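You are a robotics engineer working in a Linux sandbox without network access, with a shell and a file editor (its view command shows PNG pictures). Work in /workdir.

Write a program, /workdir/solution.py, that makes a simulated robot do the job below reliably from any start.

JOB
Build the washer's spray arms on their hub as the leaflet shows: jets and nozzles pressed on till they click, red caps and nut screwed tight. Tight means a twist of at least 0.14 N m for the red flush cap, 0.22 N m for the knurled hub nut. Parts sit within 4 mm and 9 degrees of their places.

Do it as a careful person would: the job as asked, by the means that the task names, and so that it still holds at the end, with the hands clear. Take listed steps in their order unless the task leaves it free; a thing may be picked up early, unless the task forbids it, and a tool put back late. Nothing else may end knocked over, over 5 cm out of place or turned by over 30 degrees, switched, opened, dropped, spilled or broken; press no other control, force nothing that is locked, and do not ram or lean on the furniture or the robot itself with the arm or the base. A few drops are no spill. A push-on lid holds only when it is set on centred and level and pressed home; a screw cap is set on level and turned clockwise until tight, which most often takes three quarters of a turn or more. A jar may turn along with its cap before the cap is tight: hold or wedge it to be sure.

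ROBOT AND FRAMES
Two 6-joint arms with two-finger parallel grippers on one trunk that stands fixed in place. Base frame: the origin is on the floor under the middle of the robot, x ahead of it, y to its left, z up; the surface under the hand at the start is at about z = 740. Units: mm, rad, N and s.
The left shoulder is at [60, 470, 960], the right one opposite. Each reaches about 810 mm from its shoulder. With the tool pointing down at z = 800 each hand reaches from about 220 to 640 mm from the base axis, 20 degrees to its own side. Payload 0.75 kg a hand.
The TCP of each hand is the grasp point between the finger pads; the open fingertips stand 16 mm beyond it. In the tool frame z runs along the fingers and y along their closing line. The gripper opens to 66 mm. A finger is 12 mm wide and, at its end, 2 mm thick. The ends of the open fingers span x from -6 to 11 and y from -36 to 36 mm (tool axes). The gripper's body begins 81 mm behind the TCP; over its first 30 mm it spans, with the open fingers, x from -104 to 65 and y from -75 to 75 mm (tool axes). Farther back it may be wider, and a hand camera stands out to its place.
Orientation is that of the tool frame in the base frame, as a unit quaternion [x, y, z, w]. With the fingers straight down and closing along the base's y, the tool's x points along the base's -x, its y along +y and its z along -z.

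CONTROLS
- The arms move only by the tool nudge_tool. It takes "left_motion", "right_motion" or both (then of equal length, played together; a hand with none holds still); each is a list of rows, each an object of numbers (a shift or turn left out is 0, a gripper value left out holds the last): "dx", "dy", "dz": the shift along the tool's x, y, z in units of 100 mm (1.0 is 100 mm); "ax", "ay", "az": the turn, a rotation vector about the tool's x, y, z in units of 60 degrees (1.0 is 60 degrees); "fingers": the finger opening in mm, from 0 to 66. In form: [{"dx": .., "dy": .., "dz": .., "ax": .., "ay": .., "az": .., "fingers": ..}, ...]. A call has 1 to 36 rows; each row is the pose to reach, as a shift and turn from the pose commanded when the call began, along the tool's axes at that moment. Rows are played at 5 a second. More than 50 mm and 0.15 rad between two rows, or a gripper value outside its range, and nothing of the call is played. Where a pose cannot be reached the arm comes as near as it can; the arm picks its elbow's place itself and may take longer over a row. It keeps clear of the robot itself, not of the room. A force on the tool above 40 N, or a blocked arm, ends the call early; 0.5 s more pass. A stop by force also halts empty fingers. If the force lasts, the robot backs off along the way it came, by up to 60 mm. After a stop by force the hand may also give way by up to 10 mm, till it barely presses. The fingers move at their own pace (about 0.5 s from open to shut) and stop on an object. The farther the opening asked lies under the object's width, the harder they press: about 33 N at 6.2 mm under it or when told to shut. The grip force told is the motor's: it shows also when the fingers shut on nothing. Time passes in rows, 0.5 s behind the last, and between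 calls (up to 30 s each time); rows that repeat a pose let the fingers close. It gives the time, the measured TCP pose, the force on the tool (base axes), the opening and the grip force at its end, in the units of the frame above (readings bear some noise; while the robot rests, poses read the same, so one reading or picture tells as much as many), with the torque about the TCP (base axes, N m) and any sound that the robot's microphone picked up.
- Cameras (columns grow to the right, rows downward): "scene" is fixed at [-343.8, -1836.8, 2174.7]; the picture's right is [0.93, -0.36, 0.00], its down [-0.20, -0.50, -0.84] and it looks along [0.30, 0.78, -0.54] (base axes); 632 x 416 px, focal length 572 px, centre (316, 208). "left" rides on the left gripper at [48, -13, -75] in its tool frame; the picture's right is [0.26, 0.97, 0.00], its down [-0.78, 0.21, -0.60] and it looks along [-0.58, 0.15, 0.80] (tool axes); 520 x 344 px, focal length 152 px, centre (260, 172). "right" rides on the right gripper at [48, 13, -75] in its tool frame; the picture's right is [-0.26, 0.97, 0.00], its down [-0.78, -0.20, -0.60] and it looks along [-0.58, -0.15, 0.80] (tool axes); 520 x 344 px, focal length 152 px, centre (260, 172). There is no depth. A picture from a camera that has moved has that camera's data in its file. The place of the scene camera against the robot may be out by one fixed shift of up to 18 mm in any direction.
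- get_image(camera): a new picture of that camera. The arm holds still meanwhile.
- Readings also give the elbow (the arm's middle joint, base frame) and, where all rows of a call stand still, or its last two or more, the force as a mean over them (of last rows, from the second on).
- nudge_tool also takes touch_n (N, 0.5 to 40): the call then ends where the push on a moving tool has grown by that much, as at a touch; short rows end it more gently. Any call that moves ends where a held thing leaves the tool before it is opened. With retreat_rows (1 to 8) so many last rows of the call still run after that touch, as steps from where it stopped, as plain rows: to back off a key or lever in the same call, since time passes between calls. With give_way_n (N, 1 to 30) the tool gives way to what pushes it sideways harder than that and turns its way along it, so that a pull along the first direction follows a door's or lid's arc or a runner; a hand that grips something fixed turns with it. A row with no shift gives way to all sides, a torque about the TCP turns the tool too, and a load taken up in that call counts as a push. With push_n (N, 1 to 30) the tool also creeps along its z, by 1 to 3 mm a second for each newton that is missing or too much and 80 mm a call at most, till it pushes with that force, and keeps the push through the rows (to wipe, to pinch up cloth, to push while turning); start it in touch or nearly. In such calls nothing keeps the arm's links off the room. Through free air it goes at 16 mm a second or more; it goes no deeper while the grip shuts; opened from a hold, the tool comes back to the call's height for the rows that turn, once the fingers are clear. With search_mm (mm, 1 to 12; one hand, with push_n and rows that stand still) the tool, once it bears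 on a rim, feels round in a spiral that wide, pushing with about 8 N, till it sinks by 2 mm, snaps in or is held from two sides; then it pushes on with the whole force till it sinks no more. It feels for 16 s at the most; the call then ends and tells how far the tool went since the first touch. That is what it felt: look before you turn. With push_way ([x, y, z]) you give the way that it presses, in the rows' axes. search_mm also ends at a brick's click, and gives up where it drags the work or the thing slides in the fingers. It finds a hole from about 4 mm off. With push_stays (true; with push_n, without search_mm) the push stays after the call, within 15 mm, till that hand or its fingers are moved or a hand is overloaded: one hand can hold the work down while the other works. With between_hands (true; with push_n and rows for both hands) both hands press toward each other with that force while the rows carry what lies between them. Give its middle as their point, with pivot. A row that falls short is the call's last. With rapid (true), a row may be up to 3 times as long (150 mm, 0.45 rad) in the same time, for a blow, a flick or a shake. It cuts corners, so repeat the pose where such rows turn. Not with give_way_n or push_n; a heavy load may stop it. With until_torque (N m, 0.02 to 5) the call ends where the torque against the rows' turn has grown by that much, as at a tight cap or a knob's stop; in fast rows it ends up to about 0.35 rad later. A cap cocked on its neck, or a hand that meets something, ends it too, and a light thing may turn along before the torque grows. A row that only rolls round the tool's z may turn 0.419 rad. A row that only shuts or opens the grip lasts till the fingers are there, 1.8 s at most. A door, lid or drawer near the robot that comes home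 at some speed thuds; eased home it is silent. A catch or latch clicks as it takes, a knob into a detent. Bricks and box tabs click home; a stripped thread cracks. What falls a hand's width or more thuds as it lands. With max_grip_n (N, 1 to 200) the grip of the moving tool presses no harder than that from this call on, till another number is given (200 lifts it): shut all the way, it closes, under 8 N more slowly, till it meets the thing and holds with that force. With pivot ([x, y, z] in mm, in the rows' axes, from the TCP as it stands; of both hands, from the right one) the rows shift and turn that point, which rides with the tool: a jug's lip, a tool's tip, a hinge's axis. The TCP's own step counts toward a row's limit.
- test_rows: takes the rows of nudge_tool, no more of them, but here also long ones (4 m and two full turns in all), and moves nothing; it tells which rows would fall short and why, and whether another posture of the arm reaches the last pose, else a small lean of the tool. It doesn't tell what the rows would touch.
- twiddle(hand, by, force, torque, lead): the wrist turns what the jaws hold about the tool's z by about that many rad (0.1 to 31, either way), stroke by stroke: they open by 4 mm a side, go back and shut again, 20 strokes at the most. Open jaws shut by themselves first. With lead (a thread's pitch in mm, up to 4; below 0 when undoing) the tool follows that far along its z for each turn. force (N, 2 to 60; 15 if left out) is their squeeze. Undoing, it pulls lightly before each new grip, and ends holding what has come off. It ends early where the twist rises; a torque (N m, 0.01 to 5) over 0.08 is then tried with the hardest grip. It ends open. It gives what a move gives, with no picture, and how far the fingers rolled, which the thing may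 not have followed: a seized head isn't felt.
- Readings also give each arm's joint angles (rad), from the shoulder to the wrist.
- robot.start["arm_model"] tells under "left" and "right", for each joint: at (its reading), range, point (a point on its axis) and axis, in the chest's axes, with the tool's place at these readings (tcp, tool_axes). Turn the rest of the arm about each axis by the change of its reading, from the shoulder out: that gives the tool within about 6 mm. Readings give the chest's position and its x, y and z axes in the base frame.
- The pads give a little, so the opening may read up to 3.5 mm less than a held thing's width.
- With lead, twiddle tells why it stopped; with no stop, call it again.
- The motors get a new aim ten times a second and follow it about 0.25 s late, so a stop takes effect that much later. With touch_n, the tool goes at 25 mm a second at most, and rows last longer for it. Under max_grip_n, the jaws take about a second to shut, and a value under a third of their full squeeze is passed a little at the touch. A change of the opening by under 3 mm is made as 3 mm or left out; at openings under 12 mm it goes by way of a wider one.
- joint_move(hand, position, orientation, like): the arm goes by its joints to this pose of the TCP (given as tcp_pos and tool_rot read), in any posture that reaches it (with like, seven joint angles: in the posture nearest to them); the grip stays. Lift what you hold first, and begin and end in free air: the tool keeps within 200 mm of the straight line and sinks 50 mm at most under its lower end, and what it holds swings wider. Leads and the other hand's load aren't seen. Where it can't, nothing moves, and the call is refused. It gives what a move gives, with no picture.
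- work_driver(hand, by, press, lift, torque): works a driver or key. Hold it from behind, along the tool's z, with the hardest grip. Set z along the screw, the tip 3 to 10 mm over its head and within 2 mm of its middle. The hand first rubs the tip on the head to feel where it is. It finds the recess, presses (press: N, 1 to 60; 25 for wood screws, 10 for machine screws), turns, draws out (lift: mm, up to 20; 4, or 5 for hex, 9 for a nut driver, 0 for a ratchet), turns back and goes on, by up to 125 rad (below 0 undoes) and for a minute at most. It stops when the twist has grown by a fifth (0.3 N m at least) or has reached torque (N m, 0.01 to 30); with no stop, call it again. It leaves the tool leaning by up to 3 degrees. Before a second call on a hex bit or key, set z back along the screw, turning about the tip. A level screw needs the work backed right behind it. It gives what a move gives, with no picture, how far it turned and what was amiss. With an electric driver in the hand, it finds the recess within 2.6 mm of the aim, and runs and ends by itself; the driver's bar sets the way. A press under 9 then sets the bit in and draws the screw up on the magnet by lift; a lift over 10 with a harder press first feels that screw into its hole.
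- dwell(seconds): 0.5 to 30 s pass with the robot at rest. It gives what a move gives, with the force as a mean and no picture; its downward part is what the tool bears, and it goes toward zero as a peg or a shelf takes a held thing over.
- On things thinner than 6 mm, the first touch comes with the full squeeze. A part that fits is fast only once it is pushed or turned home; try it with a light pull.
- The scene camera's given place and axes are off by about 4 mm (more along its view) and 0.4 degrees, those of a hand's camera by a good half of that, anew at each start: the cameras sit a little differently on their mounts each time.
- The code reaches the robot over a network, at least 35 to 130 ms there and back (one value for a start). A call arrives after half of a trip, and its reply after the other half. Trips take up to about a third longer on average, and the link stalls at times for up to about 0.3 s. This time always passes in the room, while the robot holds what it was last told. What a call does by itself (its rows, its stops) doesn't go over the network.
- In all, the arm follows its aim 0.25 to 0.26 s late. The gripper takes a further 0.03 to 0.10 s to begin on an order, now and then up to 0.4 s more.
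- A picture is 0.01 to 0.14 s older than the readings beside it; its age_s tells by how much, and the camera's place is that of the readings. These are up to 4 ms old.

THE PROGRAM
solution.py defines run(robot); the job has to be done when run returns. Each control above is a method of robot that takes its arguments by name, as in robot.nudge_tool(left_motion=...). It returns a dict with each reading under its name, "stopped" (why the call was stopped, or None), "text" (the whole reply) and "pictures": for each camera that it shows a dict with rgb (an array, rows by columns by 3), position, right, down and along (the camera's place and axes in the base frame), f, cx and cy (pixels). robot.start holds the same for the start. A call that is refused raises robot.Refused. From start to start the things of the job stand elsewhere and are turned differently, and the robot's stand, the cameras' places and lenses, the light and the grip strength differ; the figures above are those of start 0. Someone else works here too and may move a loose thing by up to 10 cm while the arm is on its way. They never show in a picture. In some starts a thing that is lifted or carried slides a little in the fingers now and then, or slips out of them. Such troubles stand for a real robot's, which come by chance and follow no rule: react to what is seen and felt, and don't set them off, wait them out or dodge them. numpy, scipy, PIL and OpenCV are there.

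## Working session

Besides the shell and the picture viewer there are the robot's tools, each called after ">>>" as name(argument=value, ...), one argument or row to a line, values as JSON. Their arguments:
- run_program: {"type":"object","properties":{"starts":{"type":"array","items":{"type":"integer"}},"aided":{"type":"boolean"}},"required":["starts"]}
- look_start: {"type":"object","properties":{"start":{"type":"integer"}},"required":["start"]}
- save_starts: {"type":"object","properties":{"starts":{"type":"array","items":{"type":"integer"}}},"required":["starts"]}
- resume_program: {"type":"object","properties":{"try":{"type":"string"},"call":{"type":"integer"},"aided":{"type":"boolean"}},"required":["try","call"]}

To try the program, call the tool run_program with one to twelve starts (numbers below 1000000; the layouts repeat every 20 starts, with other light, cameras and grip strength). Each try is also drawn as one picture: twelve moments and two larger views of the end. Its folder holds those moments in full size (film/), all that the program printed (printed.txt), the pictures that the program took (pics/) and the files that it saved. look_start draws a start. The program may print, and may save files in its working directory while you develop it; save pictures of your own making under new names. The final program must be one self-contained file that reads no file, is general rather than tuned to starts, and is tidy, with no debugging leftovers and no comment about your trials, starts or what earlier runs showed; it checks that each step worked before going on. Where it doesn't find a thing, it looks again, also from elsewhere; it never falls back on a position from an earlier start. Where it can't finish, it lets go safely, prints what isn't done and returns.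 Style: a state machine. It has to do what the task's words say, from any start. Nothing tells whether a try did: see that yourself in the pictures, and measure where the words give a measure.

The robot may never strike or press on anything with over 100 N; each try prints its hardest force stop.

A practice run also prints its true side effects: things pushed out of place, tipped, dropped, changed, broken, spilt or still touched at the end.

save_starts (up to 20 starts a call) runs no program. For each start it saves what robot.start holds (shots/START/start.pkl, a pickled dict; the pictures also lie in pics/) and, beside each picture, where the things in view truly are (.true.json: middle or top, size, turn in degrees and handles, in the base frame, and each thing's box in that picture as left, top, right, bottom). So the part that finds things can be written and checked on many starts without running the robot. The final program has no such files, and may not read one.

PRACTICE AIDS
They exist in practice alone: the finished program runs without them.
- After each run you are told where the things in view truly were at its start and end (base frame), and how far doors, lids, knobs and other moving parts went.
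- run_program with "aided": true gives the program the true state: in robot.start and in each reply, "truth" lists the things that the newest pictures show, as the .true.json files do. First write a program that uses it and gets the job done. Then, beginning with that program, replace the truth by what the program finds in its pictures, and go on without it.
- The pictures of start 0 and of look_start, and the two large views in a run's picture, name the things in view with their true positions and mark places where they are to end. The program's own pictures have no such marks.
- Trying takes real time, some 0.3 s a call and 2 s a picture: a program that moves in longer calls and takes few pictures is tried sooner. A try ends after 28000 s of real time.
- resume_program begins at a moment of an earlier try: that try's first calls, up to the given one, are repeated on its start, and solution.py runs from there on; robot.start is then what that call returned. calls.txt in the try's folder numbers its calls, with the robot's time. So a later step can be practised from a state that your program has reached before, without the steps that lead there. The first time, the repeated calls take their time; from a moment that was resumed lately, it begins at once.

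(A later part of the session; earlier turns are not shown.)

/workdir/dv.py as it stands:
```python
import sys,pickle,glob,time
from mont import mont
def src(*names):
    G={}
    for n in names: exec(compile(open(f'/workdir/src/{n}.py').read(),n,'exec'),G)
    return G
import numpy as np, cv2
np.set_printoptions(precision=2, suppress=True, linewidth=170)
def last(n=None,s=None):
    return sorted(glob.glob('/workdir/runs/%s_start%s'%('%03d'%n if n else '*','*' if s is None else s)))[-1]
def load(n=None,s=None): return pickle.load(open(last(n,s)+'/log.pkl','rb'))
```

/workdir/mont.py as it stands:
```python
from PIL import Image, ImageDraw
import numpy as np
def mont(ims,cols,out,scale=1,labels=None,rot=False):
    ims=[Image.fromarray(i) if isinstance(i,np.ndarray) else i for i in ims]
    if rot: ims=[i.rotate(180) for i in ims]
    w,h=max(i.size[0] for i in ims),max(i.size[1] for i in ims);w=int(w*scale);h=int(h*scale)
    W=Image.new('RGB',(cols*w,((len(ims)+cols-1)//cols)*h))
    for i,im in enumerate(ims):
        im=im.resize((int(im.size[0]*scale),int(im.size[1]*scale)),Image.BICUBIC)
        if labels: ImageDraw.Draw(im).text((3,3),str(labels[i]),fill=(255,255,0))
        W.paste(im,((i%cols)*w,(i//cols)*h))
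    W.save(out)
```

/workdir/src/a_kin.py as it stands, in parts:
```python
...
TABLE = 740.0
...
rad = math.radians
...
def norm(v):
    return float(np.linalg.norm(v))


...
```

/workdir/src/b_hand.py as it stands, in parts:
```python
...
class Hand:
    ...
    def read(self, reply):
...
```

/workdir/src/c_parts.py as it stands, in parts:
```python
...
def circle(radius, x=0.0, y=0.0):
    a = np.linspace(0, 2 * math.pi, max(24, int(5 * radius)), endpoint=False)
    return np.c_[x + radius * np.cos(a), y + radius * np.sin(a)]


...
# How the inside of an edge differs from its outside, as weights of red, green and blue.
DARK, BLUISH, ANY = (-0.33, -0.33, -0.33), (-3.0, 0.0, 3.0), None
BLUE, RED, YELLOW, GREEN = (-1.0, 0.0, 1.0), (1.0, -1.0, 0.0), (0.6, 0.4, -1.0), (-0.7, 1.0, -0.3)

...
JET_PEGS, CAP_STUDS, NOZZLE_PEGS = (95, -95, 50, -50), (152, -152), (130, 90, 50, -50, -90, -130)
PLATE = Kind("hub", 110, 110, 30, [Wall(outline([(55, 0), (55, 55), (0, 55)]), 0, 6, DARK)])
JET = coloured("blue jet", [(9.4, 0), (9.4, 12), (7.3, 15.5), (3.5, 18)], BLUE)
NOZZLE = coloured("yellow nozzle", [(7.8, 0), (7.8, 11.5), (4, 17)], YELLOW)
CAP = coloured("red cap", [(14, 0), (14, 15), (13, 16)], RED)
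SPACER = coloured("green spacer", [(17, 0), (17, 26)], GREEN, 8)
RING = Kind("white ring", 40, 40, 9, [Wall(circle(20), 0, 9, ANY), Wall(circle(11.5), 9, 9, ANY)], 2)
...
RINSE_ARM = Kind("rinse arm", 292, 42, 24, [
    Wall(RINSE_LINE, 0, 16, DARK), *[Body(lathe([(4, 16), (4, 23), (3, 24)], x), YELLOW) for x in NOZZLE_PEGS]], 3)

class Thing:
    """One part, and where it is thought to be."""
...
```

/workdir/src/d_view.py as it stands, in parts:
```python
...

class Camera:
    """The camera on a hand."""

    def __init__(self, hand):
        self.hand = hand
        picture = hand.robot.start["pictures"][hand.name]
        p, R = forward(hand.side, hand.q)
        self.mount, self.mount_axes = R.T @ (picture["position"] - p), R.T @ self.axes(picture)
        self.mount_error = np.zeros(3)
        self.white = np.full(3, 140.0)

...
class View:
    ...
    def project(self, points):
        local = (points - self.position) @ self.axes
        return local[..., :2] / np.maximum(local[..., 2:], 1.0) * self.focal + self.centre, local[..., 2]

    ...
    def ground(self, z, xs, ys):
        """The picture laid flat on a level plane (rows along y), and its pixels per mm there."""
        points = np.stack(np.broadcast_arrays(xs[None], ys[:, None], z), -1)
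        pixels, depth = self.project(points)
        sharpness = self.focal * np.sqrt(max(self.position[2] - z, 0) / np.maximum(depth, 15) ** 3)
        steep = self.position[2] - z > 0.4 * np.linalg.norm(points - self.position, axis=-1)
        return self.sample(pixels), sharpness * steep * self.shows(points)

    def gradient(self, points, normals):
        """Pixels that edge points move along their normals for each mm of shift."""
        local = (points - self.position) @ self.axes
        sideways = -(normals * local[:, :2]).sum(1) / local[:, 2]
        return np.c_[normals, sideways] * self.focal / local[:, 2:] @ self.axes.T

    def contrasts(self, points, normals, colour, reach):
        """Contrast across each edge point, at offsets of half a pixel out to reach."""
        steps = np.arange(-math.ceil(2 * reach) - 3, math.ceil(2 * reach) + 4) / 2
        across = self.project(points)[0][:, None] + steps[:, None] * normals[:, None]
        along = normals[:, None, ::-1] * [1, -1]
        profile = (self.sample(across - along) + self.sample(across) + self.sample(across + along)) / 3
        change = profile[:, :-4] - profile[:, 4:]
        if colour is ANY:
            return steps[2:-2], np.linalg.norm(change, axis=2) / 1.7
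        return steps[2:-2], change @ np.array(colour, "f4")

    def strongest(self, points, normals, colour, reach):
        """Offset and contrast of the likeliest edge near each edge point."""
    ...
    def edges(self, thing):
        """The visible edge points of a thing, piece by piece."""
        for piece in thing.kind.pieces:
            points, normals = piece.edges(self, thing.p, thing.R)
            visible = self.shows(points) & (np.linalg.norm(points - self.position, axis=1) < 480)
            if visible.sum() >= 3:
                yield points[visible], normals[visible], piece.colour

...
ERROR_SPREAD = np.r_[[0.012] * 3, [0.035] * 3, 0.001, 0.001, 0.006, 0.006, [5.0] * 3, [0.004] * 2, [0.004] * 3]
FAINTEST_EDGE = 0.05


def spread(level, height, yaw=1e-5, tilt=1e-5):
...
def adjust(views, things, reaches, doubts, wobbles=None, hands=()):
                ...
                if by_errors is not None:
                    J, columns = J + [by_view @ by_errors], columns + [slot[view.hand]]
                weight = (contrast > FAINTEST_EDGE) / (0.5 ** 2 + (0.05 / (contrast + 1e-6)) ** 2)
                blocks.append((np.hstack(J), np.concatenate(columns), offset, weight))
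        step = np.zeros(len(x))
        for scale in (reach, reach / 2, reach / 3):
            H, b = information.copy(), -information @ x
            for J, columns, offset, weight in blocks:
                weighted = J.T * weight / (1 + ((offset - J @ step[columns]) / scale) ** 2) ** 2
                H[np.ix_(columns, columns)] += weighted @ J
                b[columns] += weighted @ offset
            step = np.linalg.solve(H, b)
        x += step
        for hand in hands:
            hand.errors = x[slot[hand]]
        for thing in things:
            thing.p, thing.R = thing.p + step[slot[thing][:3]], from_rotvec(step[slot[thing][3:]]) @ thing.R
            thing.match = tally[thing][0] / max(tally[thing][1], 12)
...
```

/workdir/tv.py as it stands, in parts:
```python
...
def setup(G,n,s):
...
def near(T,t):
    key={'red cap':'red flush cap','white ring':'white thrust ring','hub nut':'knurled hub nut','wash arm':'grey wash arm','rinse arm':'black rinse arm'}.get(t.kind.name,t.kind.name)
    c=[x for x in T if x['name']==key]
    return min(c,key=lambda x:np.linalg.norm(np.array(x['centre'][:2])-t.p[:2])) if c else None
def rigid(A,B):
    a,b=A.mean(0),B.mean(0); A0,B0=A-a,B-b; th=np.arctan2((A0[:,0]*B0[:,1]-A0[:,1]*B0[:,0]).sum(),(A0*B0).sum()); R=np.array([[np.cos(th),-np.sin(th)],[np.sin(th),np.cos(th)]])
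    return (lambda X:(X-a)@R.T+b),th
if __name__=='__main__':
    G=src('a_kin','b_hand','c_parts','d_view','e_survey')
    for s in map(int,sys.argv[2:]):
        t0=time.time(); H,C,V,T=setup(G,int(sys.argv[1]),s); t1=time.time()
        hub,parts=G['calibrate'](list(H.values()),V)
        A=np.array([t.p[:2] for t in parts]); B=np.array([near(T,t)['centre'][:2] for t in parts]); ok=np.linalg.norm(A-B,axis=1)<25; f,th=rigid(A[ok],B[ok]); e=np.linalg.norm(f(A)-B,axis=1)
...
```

View /workdir/v/a.png

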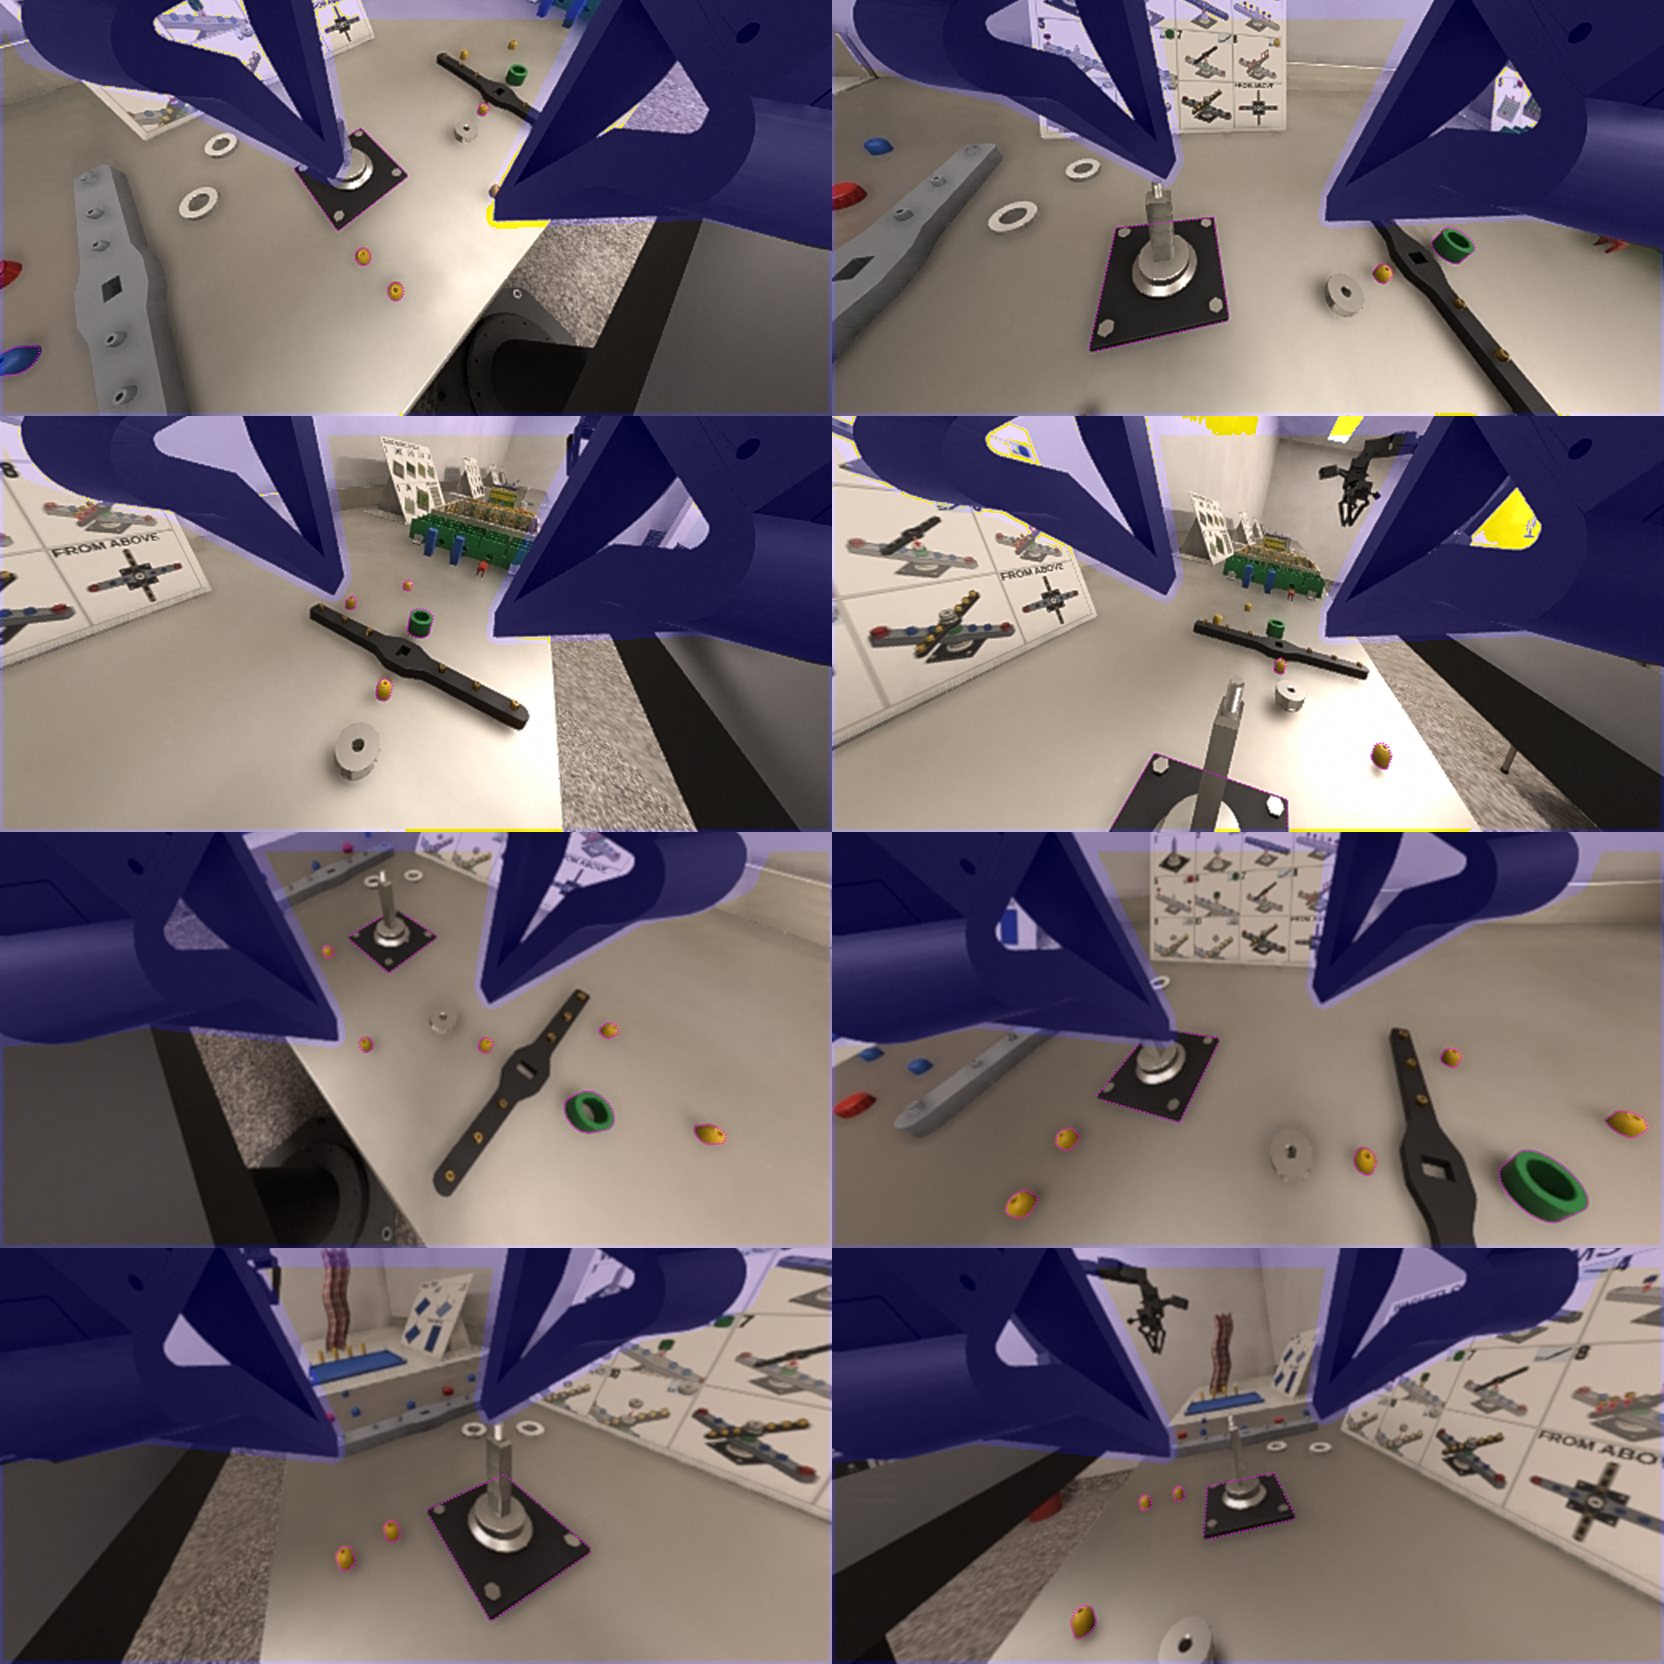

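```bash
cd /workdir && python3 - <<'E'
import re
s=open('src/d_view.py').read()
s=s.replace('''                weighted = J.T * weight / (1 + ((offset - J @ step[columns]) / scale) ** 2) ** 2
''','''                weight = weight / (1 + ((offset - J @ step[columns]) / scale) ** 2) ** 2
                weighted = J.T * weight
                weighted -= np.outer(weighted.sum(1), weight) / (weight.sum() + EDGE_SWELL ** -2)
''').replace('FAINTEST_EDGE = 0.05\n','FAINTEST_EDGE = 0.05\nEDGE_SWELL = 0.25       # pixels by which all of a thing\'s edges may look too far in or out\n')
open('src/d_view.py','w').write(s)
E
cat > tb.py <<'E'
from tv import *
G=src('a_kin','b_hand','c_parts','d_view','e_survey'); G['EDGE_SWELL']=1.0
ALL={}
for s in range(10):
    H,C,V,T=setup(G,21,s); hub,parts=G['calibrate'](list(H.values()),V); sp=G['spread']
    parts=[t for t in parts if np.linalg.norm(t.p[:2]-near(T,t)['centre'][:2])<25]
    A=np.array([t.p[:2] for t in parts]); B=np.array([near(T,t)['centre'][:2] for t in parts]); f,th=rigid(A,B); e0=np.linalg.norm(f(A)-B,axis=1)
    # pin to truth gradually
    for k in range(5):
        for t,a,b in zip(parts,A,B): t.p[:2]=a+(b-a)*min(1,(k+1)/4)
        G['adjust'](V,[hub]+parts,(4,3,2) if k<4 else (2,2,1.5),[sp(20,1e-3,.03)]+[sp(.01 if k<4 else .3,1e-3)]*len(parts),None,list(H.values()))
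    print(s,'free err',e0.max().round(1),'hub',hub.p[:2],np.degrees(hub.yaw).round(2),'wob',np.std([v.wobble for v in V],0)*[1,1,1,1e3,1e3,1e3])
    for k in H:
        print('   ',np.degrees(H[k].errors[:6]),H[k].errors[6:10]*1e3,H[k].errors[10:13],H[k].errors[13:]*1e3,C[k].mount_error,end=' ')
        for kind in('PLATE','JET','NOZZLE','CAP','SPACER'):
            o=[]
            for v in V:
                if v.hand is H[k]:
                    for t in [hub]+parts:
                        if t.kind is G[kind]:
                            for X,n,c in v.edges(t):
                                off,st=v.strongest(X,n,c,2); ok=st>0.1
                                if ok.sum()>8: o.append(np.median(off[ok])); ALL.setdefault(kind,[]).append((o[-1],np.median((v.gradient(X,n)**2).sum(1)**.5)))
            print('%.2f'%np.median(o) if o else '-',end=' ')
        print()
    pickle.dump(({k:(H[k].errors,C[k].mount_error,C[k].white) for k in H},hub.p),open(f'v/pin{s}.pkl','wb'))
for k,a in ALL.items():
    a=np.array(a); print(k,len(a),np.polyfit(a[:,1],a[:,0],1),a[:,0].std(),np.percentile(a[:,1],[10,90]))
E
python3 tb.py
```

```text
0 free err 1.1 hub [470.44  99.84] -0.0 wob [0.06 0.06 0.1  0.62 0.64 0.39]
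    [-0.23  0.12 -0.16  0.87 -0.85  2.32] [-0.39 -0.1  -0.25 -0.51] [-1.7   1.12  0.75] [-2.89  6.56  3.17  2.6  -0.55] [-2.   -0.03 -1.66] -0.29 -0.87 -0.45 -1.00 -0.61 
    [-0.38 -0.11  0.24  1.47 -2.03 -1.31] [ 0.01  0.09 -0.75  0.21] [-4.34 -0.24  0.46] [ 1.65  1.98  1.93  1.72 -0.3 ] [ 4.6   0.63 -4.84] -0.30 - -0.62 - -0.89 
1 free err 1.8 hub [420.27  50.42] 0.04 wob [0.14 0.15 0.14 0.89 0.91 0.52]
    [-0.13 -0.1  -0.07  0.76 -0.52 -1.27] [-0.45 -0.25 -4.5  -2.62] [-2.31  1.04 -1.7 ] [ 1.15  2.11  0.36 -5.37  0.28] [ 0.05 -0.12 -0.92] -0.33 -1.05 -0.71 -0.97 -0.97 
    [-0.9   0.16 -0.1   3.41  0.47  1.79] [-0.57  0.01 -3.   -1.38] [ 1.93 -4.31 -0.89] [ 1.26  0.8  -5.97 -0.24  0.41] [ 3.75  2.62 -4.71] -0.14 -0.48 -0.26 - -0.42 
2 free err 2.5 hub [470.52 -50.22] -0.05 wob [0.08 0.15 0.1  0.9  0.56 0.49]
    [ 0.06  0.2  -0.03 -0.27  0.27 -1.92] [-0.12  0.   -1.27 -1.46] [ 1.02 -0.19  0.33] [ 2.46 -1.8   2.46 -0.33  0.44] [-1.09  2.6   1.56] -0.40 -1.11 -0.87 -1.20 -0.69 
    [-0.05  0.05  0.2   0.33 -0.52 -3.55] [-0.95 -0.15 -4.78 -0.3 ] [-1.05 -0.28 -0.42] [-1.03  3.12  0.22 -3.27 -0.77] [ 0.8  -0.46  0.37] -0.31 -0.88 -0.55 -0.91 -0.45 
3 free err 1.2 hub [470.38   0.29] -0.05 wob [0.08 0.08 0.11 0.7  0.56 0.63]
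    [-0.85 -0.11 -0.1   2.57  1.37  3.35] [-0.35 -0.11 -1.26 -0.81] [ 3.36  1.45 -0.82] [ 0.01  2.    1.29 -0.57 -0.77] [ 4.61  0.41 -1.63] -0.37 -1.00 -0.66 -1.16 -0.74 
    [-1.4  -0.12  0.4   4.01 -0.46 -3.3 ] [-0.07  0.15  0.17  0.46] [ 0.96 -1.82 -0.91] [ 0.92 -3.31 -2.47  2.39 -0.77] [ 0.48 -1.57 -3.59] -0.23 -0.67 -0.40 -0.81 -0.60 
4 free err 1.7 hub [470.4    0.07] 0.0 wob [0.06 0.11 0.09 0.74 0.57 0.77]
    [ 1.39  0.23 -0.01 -5.22  1.17  6.97] [ 0.25 -0.07 -1.74 -0.53] [ 3.9  -6.59 -0.79] [ 6.98 -6.08  0.13  3.41 -1.58] [ 3.19 -2.29 -2.16] -0.30 -1.30 -0.54 -1.06 -0.63 
    [ 1.07 -0.05 -0.15 -3.64  0.09  0.45] [ 0.08 -0.08  0.24 -0.66] [ 0.21  3.21 -2.21] [-1.44  1.02 -5.02  2.04  0.1 ] [-3.57 -0.25  0.82] -0.23 -0.82 -0.40 - -0.67 
5 free err 2.8 hub [470.72 -49.9 ] -0.04 wob [0.1  0.16 0.16 0.79 0.79 0.61]
    [ 0.89  0.17 -0.21 -2.6   0.89 -1.44] [-0.02 -0.15 -1.32 -1.24] [ 2.76 -0.46 -0.38] [ 2.31  0.21 -0.89  0.42  0.33] [-2.11  0.97  0.38] -0.29 -0.91 -0.55 -1.23 -0.65 
    [ 0.37  0.12  0.09 -1.27  0.32  3.68] [-0.53 -0.04 -1.64 -1.56] [1.8  1.47 0.95] [-0.76  3.67  1.15  1.9   0.86] [ 3.39 -1.21  3.28] -0.23 -0.55 -0.48 -1.03 -0.62 
6 free err 1.9 hub [520.32 -49.78] 0.03 wob [0.07 0.08 0.11 0.59 0.55 0.56]
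    [ 0.02  0.08  0.09 -0.33  0.81 -1.47] [ 0.14  0.06 -0.61 -2.56] [ 3.72 -1.61  1.25] [ 1.97 -1.79  1.92 -1.23  0.34] [ 1.74 -1.38 -1.08] -0.39 -0.98 -0.91 -1.38 -1.14 
    [-1.01 -0.23  0.13  3.3  -0.9   5.3 ] [-0.07  0.11 -0.14  1.64] [-0.9  -3.13 -0.85] [ 4.07  2.76 -0.24  1.78  1.2 ] [-0.46  1.87 -0.71] -0.36 -0.63 -0.79 -0.94 -0.61 
7 free err 0.9 hub [470.31 100.35] 0.05 wob [0.09 0.13 0.13 0.65 0.59 0.39]
    [ 0.24  0.31 -0.07 -1.16  0.92 -0.59] [-0.58 -0.19 -0.61 -1.03] [ 2.83 -0.93 -0.51] [ 1.68  0.34 -4.3   1.14  0.14] [-1.19  0.5   0.63] -0.33 -1.06 -0.78 -1.10 -0.69 
    [-0.16 -0.39  0.66  0.48 -0.55 -1.12] [-0.21  0.29 -3.1  -0.79] [ 3.03  0.71 -0.74] [ 3.53  3.65 -1.39 -0.82 -0.25] [ 1.78 -1.13 -1.37] -0.18 -0.51 -0.39 - -0.53 
8 free err 1.5 hub [470.34 -50.19] -0.02 wob [0.09 0.11 0.11 0.53 0.57 0.51]
    [-0.51  0.03  0.17  1.3   0.64 -2.54] [-0.04  0.08 -1.13 -1.84] [ 3.24 -0.03  0.89] [ 1.42 -0.66 -1.24  0.29  0.58] [ 4.55 -1.53 -2.62] -0.39 -1.05 -0.72 -1.48 -1.08 
    [-0.7   0.01  0.01  1.98 -0.35 -1.34] [ 0.1  -0.18 -2.68 -2.45] [-0.46 -0.95 -0.53] [ 2.79  1.67  0.57 -0.61 -0.31] [-1.67 -1.67 -1.36] -0.28 -0.51 -0.40 -0.90 -0.45 
9 free err 1.8 hub [470.11   0.03] 0.03 wob [0.12 0.18 0.17 0.97 0.59 0.72]
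    [ 0.28  0.24  0.33 -1.24  1.86  1.25] [-0.15  0.12  0.8  -1.02] [ 8.8  -1.42  2.39] [ 2.22 -1.13 -0.27  4.22 -0.28] [0.94 2.15 1.56] -0.48 -1.17 -0.91 -1.35 -0.77 
    [ 0.28  0.03  0.03 -0.91  0.02  1.92] [-0.42 -0.15 -4.86 -1.87] [ 0.44  2.23 -2.02] [-1.24  1.51 -0.41 -2.72  0.47] [-0.5   0.07 -0.17] -0.16 -0.41 -0.31 -0.68 -0.45 
PLATE 131 [-0.17 -0.2 ] 0.13453275158419095 [0.41 1.  ]
JET 286 [ 0.13 -0.98] 0.36665228834003816 [0.41 0.97]
NOZZLE 449 [ 0.35 -0.76] 0.22387551689819887 [0.41 0.91]
CAP 150 [-0.52 -0.77] 0.2946496805379399 [0.4  0.94]
SPACER 106 [-0.59 -0.28] 0.25856976738810417 [0.4  1.06]
```

```bash
cd /workdir && cat > tb2.py <<'E'
from tv import *
G=src('a_kin','b_hand','c_parts','d_view','e_survey')
D=[]
for s in range(10):
    H,C,V,T=setup(G,21,s); pin,hp=pickle.load(open(f'v/pin{s}.pkl','rb'))
    for k in H: H[k].errors=pin[k][0]
    hub=G['Thing'](G['PLATE'],hp); K={'blue jet':'JET','yellow nozzle':'NOZZLE','red flush cap':'CAP','green spacer':'SPACER'}
    parts=[G['Thing'](G[K[t['name']]],[*t['centre'][:2],740]) for t in T if t['name'] in K]; sp=G['spread']; G['EDGE_SWELL']=1
    G['adjust'](V,[hub]+parts,(3,2,2),[sp(20,1e-3,.03)]+[sp(.3,1e-3)]*len(parts),None,list(H.values()))
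    for v in V: v.rgb=None
    for gam in(1,1.6,2.2):
        R={}
        for v in V:
            w=v.camera.white; v.rgb=cv2.GaussianBlur(((v.raw/w)**gam*w/gam).astype('f4'),(0,0),0.6)
            for t in [hub]+parts:
                for X,n,c in v.edges(t):
                    off,st=v.strongest(X,n,c,2); ok=st>0.06
                    if ok.sum()>8: R.setdefault((v.hand.name,t.kind.name),[]).append((np.median(off[ok]),np.median(abs(off[ok]-np.median(off[ok])))))
        D.append((gam,R))
for gam in(1,1.6,2.2):
    for k in('hub','blue jet','yellow nozzle','red cap','green spacer'):
        a=[np.array(R[(h,k)]) for g,R in D for h in('left','right') if g==gam and (h,k) in R]; A=np.vstack(a)
        print(gam,k,'mean %.2f sd %.2f between cams %.2f mad %.2f'%(A[:,0].mean(),A[:,0].std(),np.std([x[:,0].mean() for x in a]),A[:,1].mean()))
E
python3 tb2.py; python3 - <<'E'
import sys; sys.path.insert(0,'/workdir')
from dv import *
def old(n): return pickle.load(open(last(n,0)+'/log.pkl','rb'))[1]
L,N=load(21,9); P=[r['pictures'][k['camera']]['rgb'] for n,k,r in L if n=='get_image']
mont([old(11)['jet_over0']['rgb'][110:170,225:305],old(18)['noz_over0']['rgb'][85:165,225:305],P[0][20:100,100:200],P[1][20:100,130:230]],4,'/workdir/v/a.png',4,rot=True)
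E
```

```text
1 hub mean -0.32 sd 0.14 between cams 0.10 mad 0.08
1 blue jet mean -0.91 sd 0.38 between cams 0.27 mad 0.22
1 yellow nozzle mean -0.53 sd 0.22 between cams 0.19 mad 0.12
1 red cap mean -1.10 sd 0.29 between cams 0.19 mad 0.21
1 green spacer mean -0.72 sd 0.26 between cams 0.18 mad 0.19
1.6 hub mean -0.25 sd 0.12 between cams 0.06 mad 0.08
1.6 blue jet mean -0.67 sd 0.65 between cams 0.28 mad 0.43
1.6 yellow nozzle mean -0.33 sd 0.21 between cams 0.09 mad 0.18
1.6 red cap mean -0.95 sd 0.30 between cams 0.13 mad 0.24
1.6 green spacer mean -0.37 sd 0.29 between cams 0.15 mad 0.17
2.2 hub mean -0.18 sd 0.12 between cams 0.06 mad 0.09
2.2 blue jet mean 0.25 sd 0.77 between cams 0.47 mad 0.42
2.2 yellow nozzle mean -0.10 sd 0.33 between cams 0.11 mad 0.27
2.2 red cap mean -0.76 sd 0.33 between cams 0.16 mad 0.36
2.2 green spacer mean -0.07 sd 0.33 between cams 0.15 mad 0.17
```

View /workdir/v/a.png

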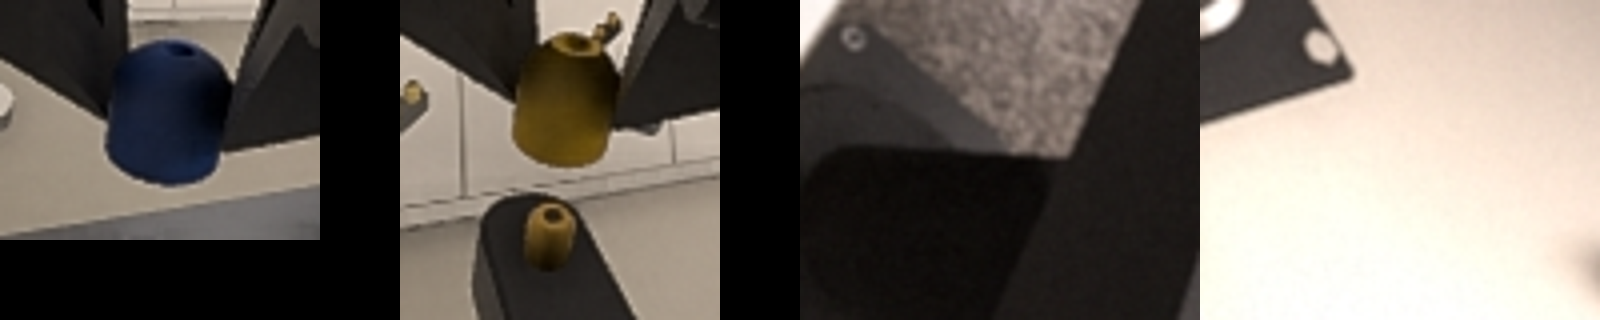

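```bash
cd /workdir && python3 - <<'E'
s=open('tb2.py').read()
s=s.replace("for gam in(1,1.6,2.2):\n        R={}","for gam in(0,0.3,0.6,1.0):\n        R={}")
s=s.replace("((v.raw/w)**gam*w/gam)","v.raw").replace("v.strongest(X,n,c,2)","v.strongest(X,n,tuple(np.array(c)*(1-gam)+gam*np.minimum(c,0)),2)").replace("for gam in(1,1.6,2.2)","for gam in(0,0.3,0.6,1.0)")
open('tb2.py','w').write(s)
E
python3 tb2.py
```

```text
0 hub mean -0.32 sd 0.14 between cams 0.10 mad 0.08
0 blue jet mean -0.91 sd 0.38 between cams 0.27 mad 0.22
0 yellow nozzle mean -0.53 sd 0.22 between cams 0.19 mad 0.12
0 red cap mean -1.10 sd 0.29 between cams 0.19 mad 0.21
0 green spacer mean -0.72 sd 0.26 between cams 0.18 mad 0.19
0.3 hub mean -0.32 sd 0.14 between cams 0.10 mad 0.08
0.3 blue jet mean -0.50 sd 0.25 between cams 0.17 mad 0.16
0.3 yellow nozzle mean -0.38 sd 0.19 between cams 0.16 mad 0.16
0.3 red cap mean -0.85 sd 0.24 between cams 0.13 mad 0.25
0.3 green spacer mean -0.50 sd 0.20 between cams 0.13 mad 0.20
0.6 hub mean -0.32 sd 0.14 between cams 0.10 mad 0.08
0.6 blue jet mean -0.37 sd 0.21 between cams 0.15 mad 0.20
0.6 yellow nozzle mean -0.29 sd 0.19 between cams 0.16 mad 0.21
0.6 red cap mean -0.75 sd 0.25 between cams 0.12 mad 0.28
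0.6 green spacer mean -0.43 sd 0.21 between cams 0.13 mad 0.22
1.0 hub mean -0.32 sd 0.14 between cams 0.10 mad 0.08
1.0 blue jet mean -0.29 sd 0.21 between cams 0.14 mad 0.22
1.0 yellow nozzle mean -0.21 sd 0.20 between cams 0.17 mad 0.25
1.0 red cap mean -0.68 sd 0.26 between cams 0.12 mad 0.31
1.0 green spacer mean -0.38 sd 0.21 between cams 0.12 mad 0.23
```

```bash
cd /workdir && python3 - <<'E'
s=open('src/c_parts.py').read()
s=s.replace("""DARK, BLUISH, ANY = (-0.33, -0.33, -0.33), (-3.0, 0.0, 3.0), None
BLUE, RED, YELLOW, GREEN = (-1.0, 0.0, 1.0), (1.0, -1.0, 0.0), (0.6, 0.4, -1.0), (-0.7, 1.0, -0.3)""",
"""DARK, BLUISH, BRASS, ANY = (-0.33, -0.33, -0.33), (-2.0, 0.0, 1.8), (1.2, 0.5, -1.2), None
BLUE, RED, YELLOW, GREEN = (-1.0, 0.0, 0.6), (0.6, -1.0, 0.0), (0.45, 0.3, -1.0), (-0.7, 0.6, -0.3)""")
s=s.replace("x), YELLOW) for x in NOZZLE_PEGS","x), BRASS) for x in NOZZLE_PEGS").replace("[(14, 0), (14, 15), (13, 16)]","[(13.4, 0), (13.4, 14.5), (12.4, 16)]")
open('src/c_parts.py','w').write(s)
s=open('src/d_view.py').read()
s=s.replace("        return steps[2:-2], change @ np.array(colour, \"f4\")","        return steps[2:-2] + EDGE_SHRINK, change @ np.array(colour, \"f4\")")
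s=s.replace("\n\nclass Camera:","EDGE_SHRINK = 0.3       # pixels by which a light ground eats into a darker thing\n\n\nclass Camera:").replace("EDGE_SWELL = 0.25 ","EDGE_SWELL = 0.3  ")
open('src/d_view.py','w').write(s)
E
cat >> src/e_survey.py <<'E'


def find_outlines(views, kind, low, high, z=TABLE):
    """Places in a rectangle where the pictures agree on the outline of a part's top, best first."""
    cell = 3.0 if kind.long else 1.5
    margin = kind.length / 2 + 5
    xs, ys = (np.arange(a - margin, b + margin, cell) for a, b in zip(low, high))
    top = kind.pieces[0].top
    field, total = np.zeros((len(ys), len(xs)), complex), 0.02
    for view in views:
        image, sharpness = view.ground(z + top, xs, ys)
        slope = (cv2.Sobel(image, -1, 1, 0) + 1j * cv2.Sobel(image, -1, 0, 1)) ** 2
        direction = slope.mean(2)
        weight = cv2.erode(np.minimum(sharpness, 1.0), np.ones((3, 3))) ** 3
        field, total = field + weight * direction / (abs(direction) + 0.2 ** 2), total + weight
    field /= total
    walls = [piece for piece in kind.pieces if isinstance(piece, Wall) and piece.top == top]
    half = int(margin / cell)
    best, best_yaw = np.zeros(field.shape), np.zeros(field.shape)
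    for yaw in np.arange(0, math.pi, rad(2)) if kind.long else [0.0]:
        kernel, turn = np.zeros((2 * half + 1,) * 2, complex), np.exp(1j * yaw)
        for wall in walls:
            at = (wall.line @ [1, 1j]) * turn / cell + half * (1 + 1j)
            np.add.at(kernel, (np.round(at.imag).astype(int), np.round(at.real).astype(int)),
                      (wall.outward[:, :2] @ [1, 1j] * turn) ** 2)
        kernel /= abs(kernel).sum()
        score = sum(cv2.filter2D(part(field).astype("f4"), -1, part(kernel).astype("f4"), borderType=cv2.BORDER_CONSTANT)
                    for part in (np.real, np.imag))
        best_yaw, best = np.where(score > best, yaw, best_yaw), np.maximum(score, best)
    best = best[half:-half, half:-half]
    found = []
    while len(found) < 8 and best.max() > 0.15:
        row, column = np.unravel_index(np.argmax(best), best.shape)
        found.append(Thing(kind, (xs[column + half], ys[row + half], z), best_yaw[row + half, column + half]))
        found[-1].match = best.max()
        cv2.circle(best, (int(column), int(row)), int(kind.width * 0.75 / cell), 0, -1)
    return found
E
cat > tv2.py <<'E'
from tv import *
G=src('a_kin','b_hand','c_parts','d_view','e_survey')
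n=int(sys.argv[1])
for s in map(int,sys.argv[2:]):
    H,C,V,T=setup(G,n,s); t1=time.time(); hub,parts=G['calibrate'](list(H.values()),V); t2=time.time()
    A=np.array([t.p[:2] for t in parts]); B=np.array([near(T,t)['centre'][:2] for t in parts]); ok=np.linalg.norm(A-B,axis=1)<25; f,th=rigid(A[ok],B[ok]); e=np.linalg.norm(f(A)-B,axis=1)
    print(s,'hub',f(hub.p[:2]).round(1),'%.2f'%np.degrees(hub.yaw+th),'n',len(parts),ok.sum(),'err %.1f %.1f'%(np.median(e),e[ok].max()),'m',[round(float(t.match),2) for t,o in zip(parts,ok) if not o],'min %.2f'%min(t.match for t,o in zip(parts,ok) if o),end=' | ')
    for k in('RING','NUT','WASH_ARM','RINSE_ARM'):
        F=G['find_outlines'](V,G[k],hub.p[:2]+[-230,-540],hub.p[:2]+[290,540]); F=[t for t in F if all(np.linalg.norm(t.p-o.p)>20 for o in parts) and abs(t.p-hub.p).max()>65]
        print(k,' '.join('%.2f%s'%(t.match,'*' if near(T,t) and np.linalg.norm(f(t.p[:2])-near(T,t)['centre'][:2])<7 else '') for t in F[:3 if k=='RING' else 2]),end=' ')
    print('t %.1f %.1f'%(t2-t1,time.time()-t2))
E
python3 tv2.py 21 0 1 2 3 4 5 6 7 8 9
```

```text
0 hub [470.6 100.3] -0.04 n 13 13 err 0.5 1.1 m [] min 0.99 | RING 0.93* 0.88* NUT 0.58* 0.55 WASH_ARM 0.82* 0.45 RINSE_ARM 0.82* 0.52 t 1.6 5.6
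1 hub [420.3  50.2] 0.00 n 13 13 err 0.8 1.5 m [] min 1.00 | RING 0.96* 0.75* NUT 0.63* 0.48 WASH_ARM 0.77* 0.54 RINSE_ARM 0.82* 0.51 t 1.5 5.2
2 hub [470.5 -50.5] -0.04 n 13 13 err 0.7 1.6 m [] min 0.93 | RING 0.94* 0.90* NUT 0.60 0.57* WASH_ARM 0.78* 0.49 RINSE_ARM 0.83* 0.51 t 1.7 5.3
3 hub [470.3   0.4] 0.02 n 13 13 err 0.4 0.8 m [] min 0.92 | RING 0.95* 0.84* NUT 0.45* 0.45 WASH_ARM 0.78* 0.45 RINSE_ARM 0.82* 0.52 t 1.8 5.6
4 hub [470.3   0. ] 0.05 n 13 13 err 0.5 1.0 m [] min 0.98 | RING 0.79* 0.71* 0.33 NUT 0.45* 0.43 WASH_ARM 0.80* 0.46 RINSE_ARM 0.80* 0.50 t 1.6 5.2
5 hub [470.5 -50. ] -0.02 n 13 13 err 0.6 2.3 m [] min 0.93 | RING 0.80* 0.77* 0.29 NUT 0.55* 0.36 WASH_ARM 0.83* 0.47 RINSE_ARM 0.80* 0.48 t 1.6 4.8
6 hub [520.3 -50. ] -0.02 n 13 13 err 0.9 2.3 m [] min 0.89 | RING 0.90* 0.81* NUT 0.47 0.38 WASH_ARM 0.82* 0.50 RINSE_ARM 0.85* 0.57 t 1.7 5.2
7 hub [470.4 100.3] 0.02 n 13 13 err 0.5 1.0 m [] min 0.92 | RING 0.94* 0.91* 0.34 NUT 0.50 0.48* WASH_ARM 0.78* 0.51 RINSE_ARM 0.73* 0.48 t 1.6 5.1
8 hub [470.3 -50.1] -0.01 n 13 13 err 0.7 1.3 m [] min 0.89 | RING 0.94* 0.73* NUT 0.52* 0.43 WASH_ARM 0.67* 0.42 RINSE_ARM 0.74* 0.50 t 1.6 5.2
9 hub [470.1  -0.2] 0.03 n 13 13 err 0.6 1.9 m [] min 0.88 | RING 0.90* 0.84* 0.33 NUT 0.51* 0.50 WASH_ARM 0.84* 0.50 RINSE_ARM 0.83* 0.51 t 1.7 5.1
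```

```bash
cd /workdir && cat > tp.py <<'E'
from tv import *
G=src('a_kin','b_hand','c_parts','d_view','e_survey')
H,C,V,T=setup(G,21,5); hub,parts=G['calibrate'](list(H.values()),V)
L,N=load(21,5); sc=L[0][2]['pictures']['scene']; Cs=np.array([sc['right'],sc['down'],sc['along']]).T
def ps(X): d=(X-sc['position'])@Cs; return d[:,:2]/d[:,2:]*sc['f']+[316,208]
lines=[(np.linspace([x,-700,z],[x,700,z],141),c) for x,z,c in((150,890,(255,0,0)),(150,780,(0,255,0)),(100,890,(0,0,255)))]
h=hub.p; lines+=[(np.linspace(h+[x,-200,z],h+[x,200,z],41),(255,255,0)) for x,z in((270,0),(400,260))]+[(np.linspace(h+[-230,-550,0],h+[-230,550,0],111),(0,255,255))]+[(np.linspace(h+[-230,y,0],h+[470,y,0],71),(0,255,255)) for y in(550,-550)]
ims=[]
for v in [V[0],V[11],V[12],V[2],V[25],V[7]]:
    im=v.raw.copy()
    for X,c in lines:
        u,d=v.project(X)
        for a in u[d>20]: cv2.circle(im,tuple(np.int32(a)),1,c,-1)
    ims.append(im[::-1,::-1].copy())
im=cv2.resize(sc['rgb'],None,fx=2,fy=2)
for X,c in lines:
    for a in ps(X): cv2.circle(im,tuple(np.int32(a*2)),1,c,-1)
mont(ims,3,'v/a.png'); mont([im[100:800,200:1100]],1,'v/b.png')
E
python3 tp.py
```

```text
(no output)
```

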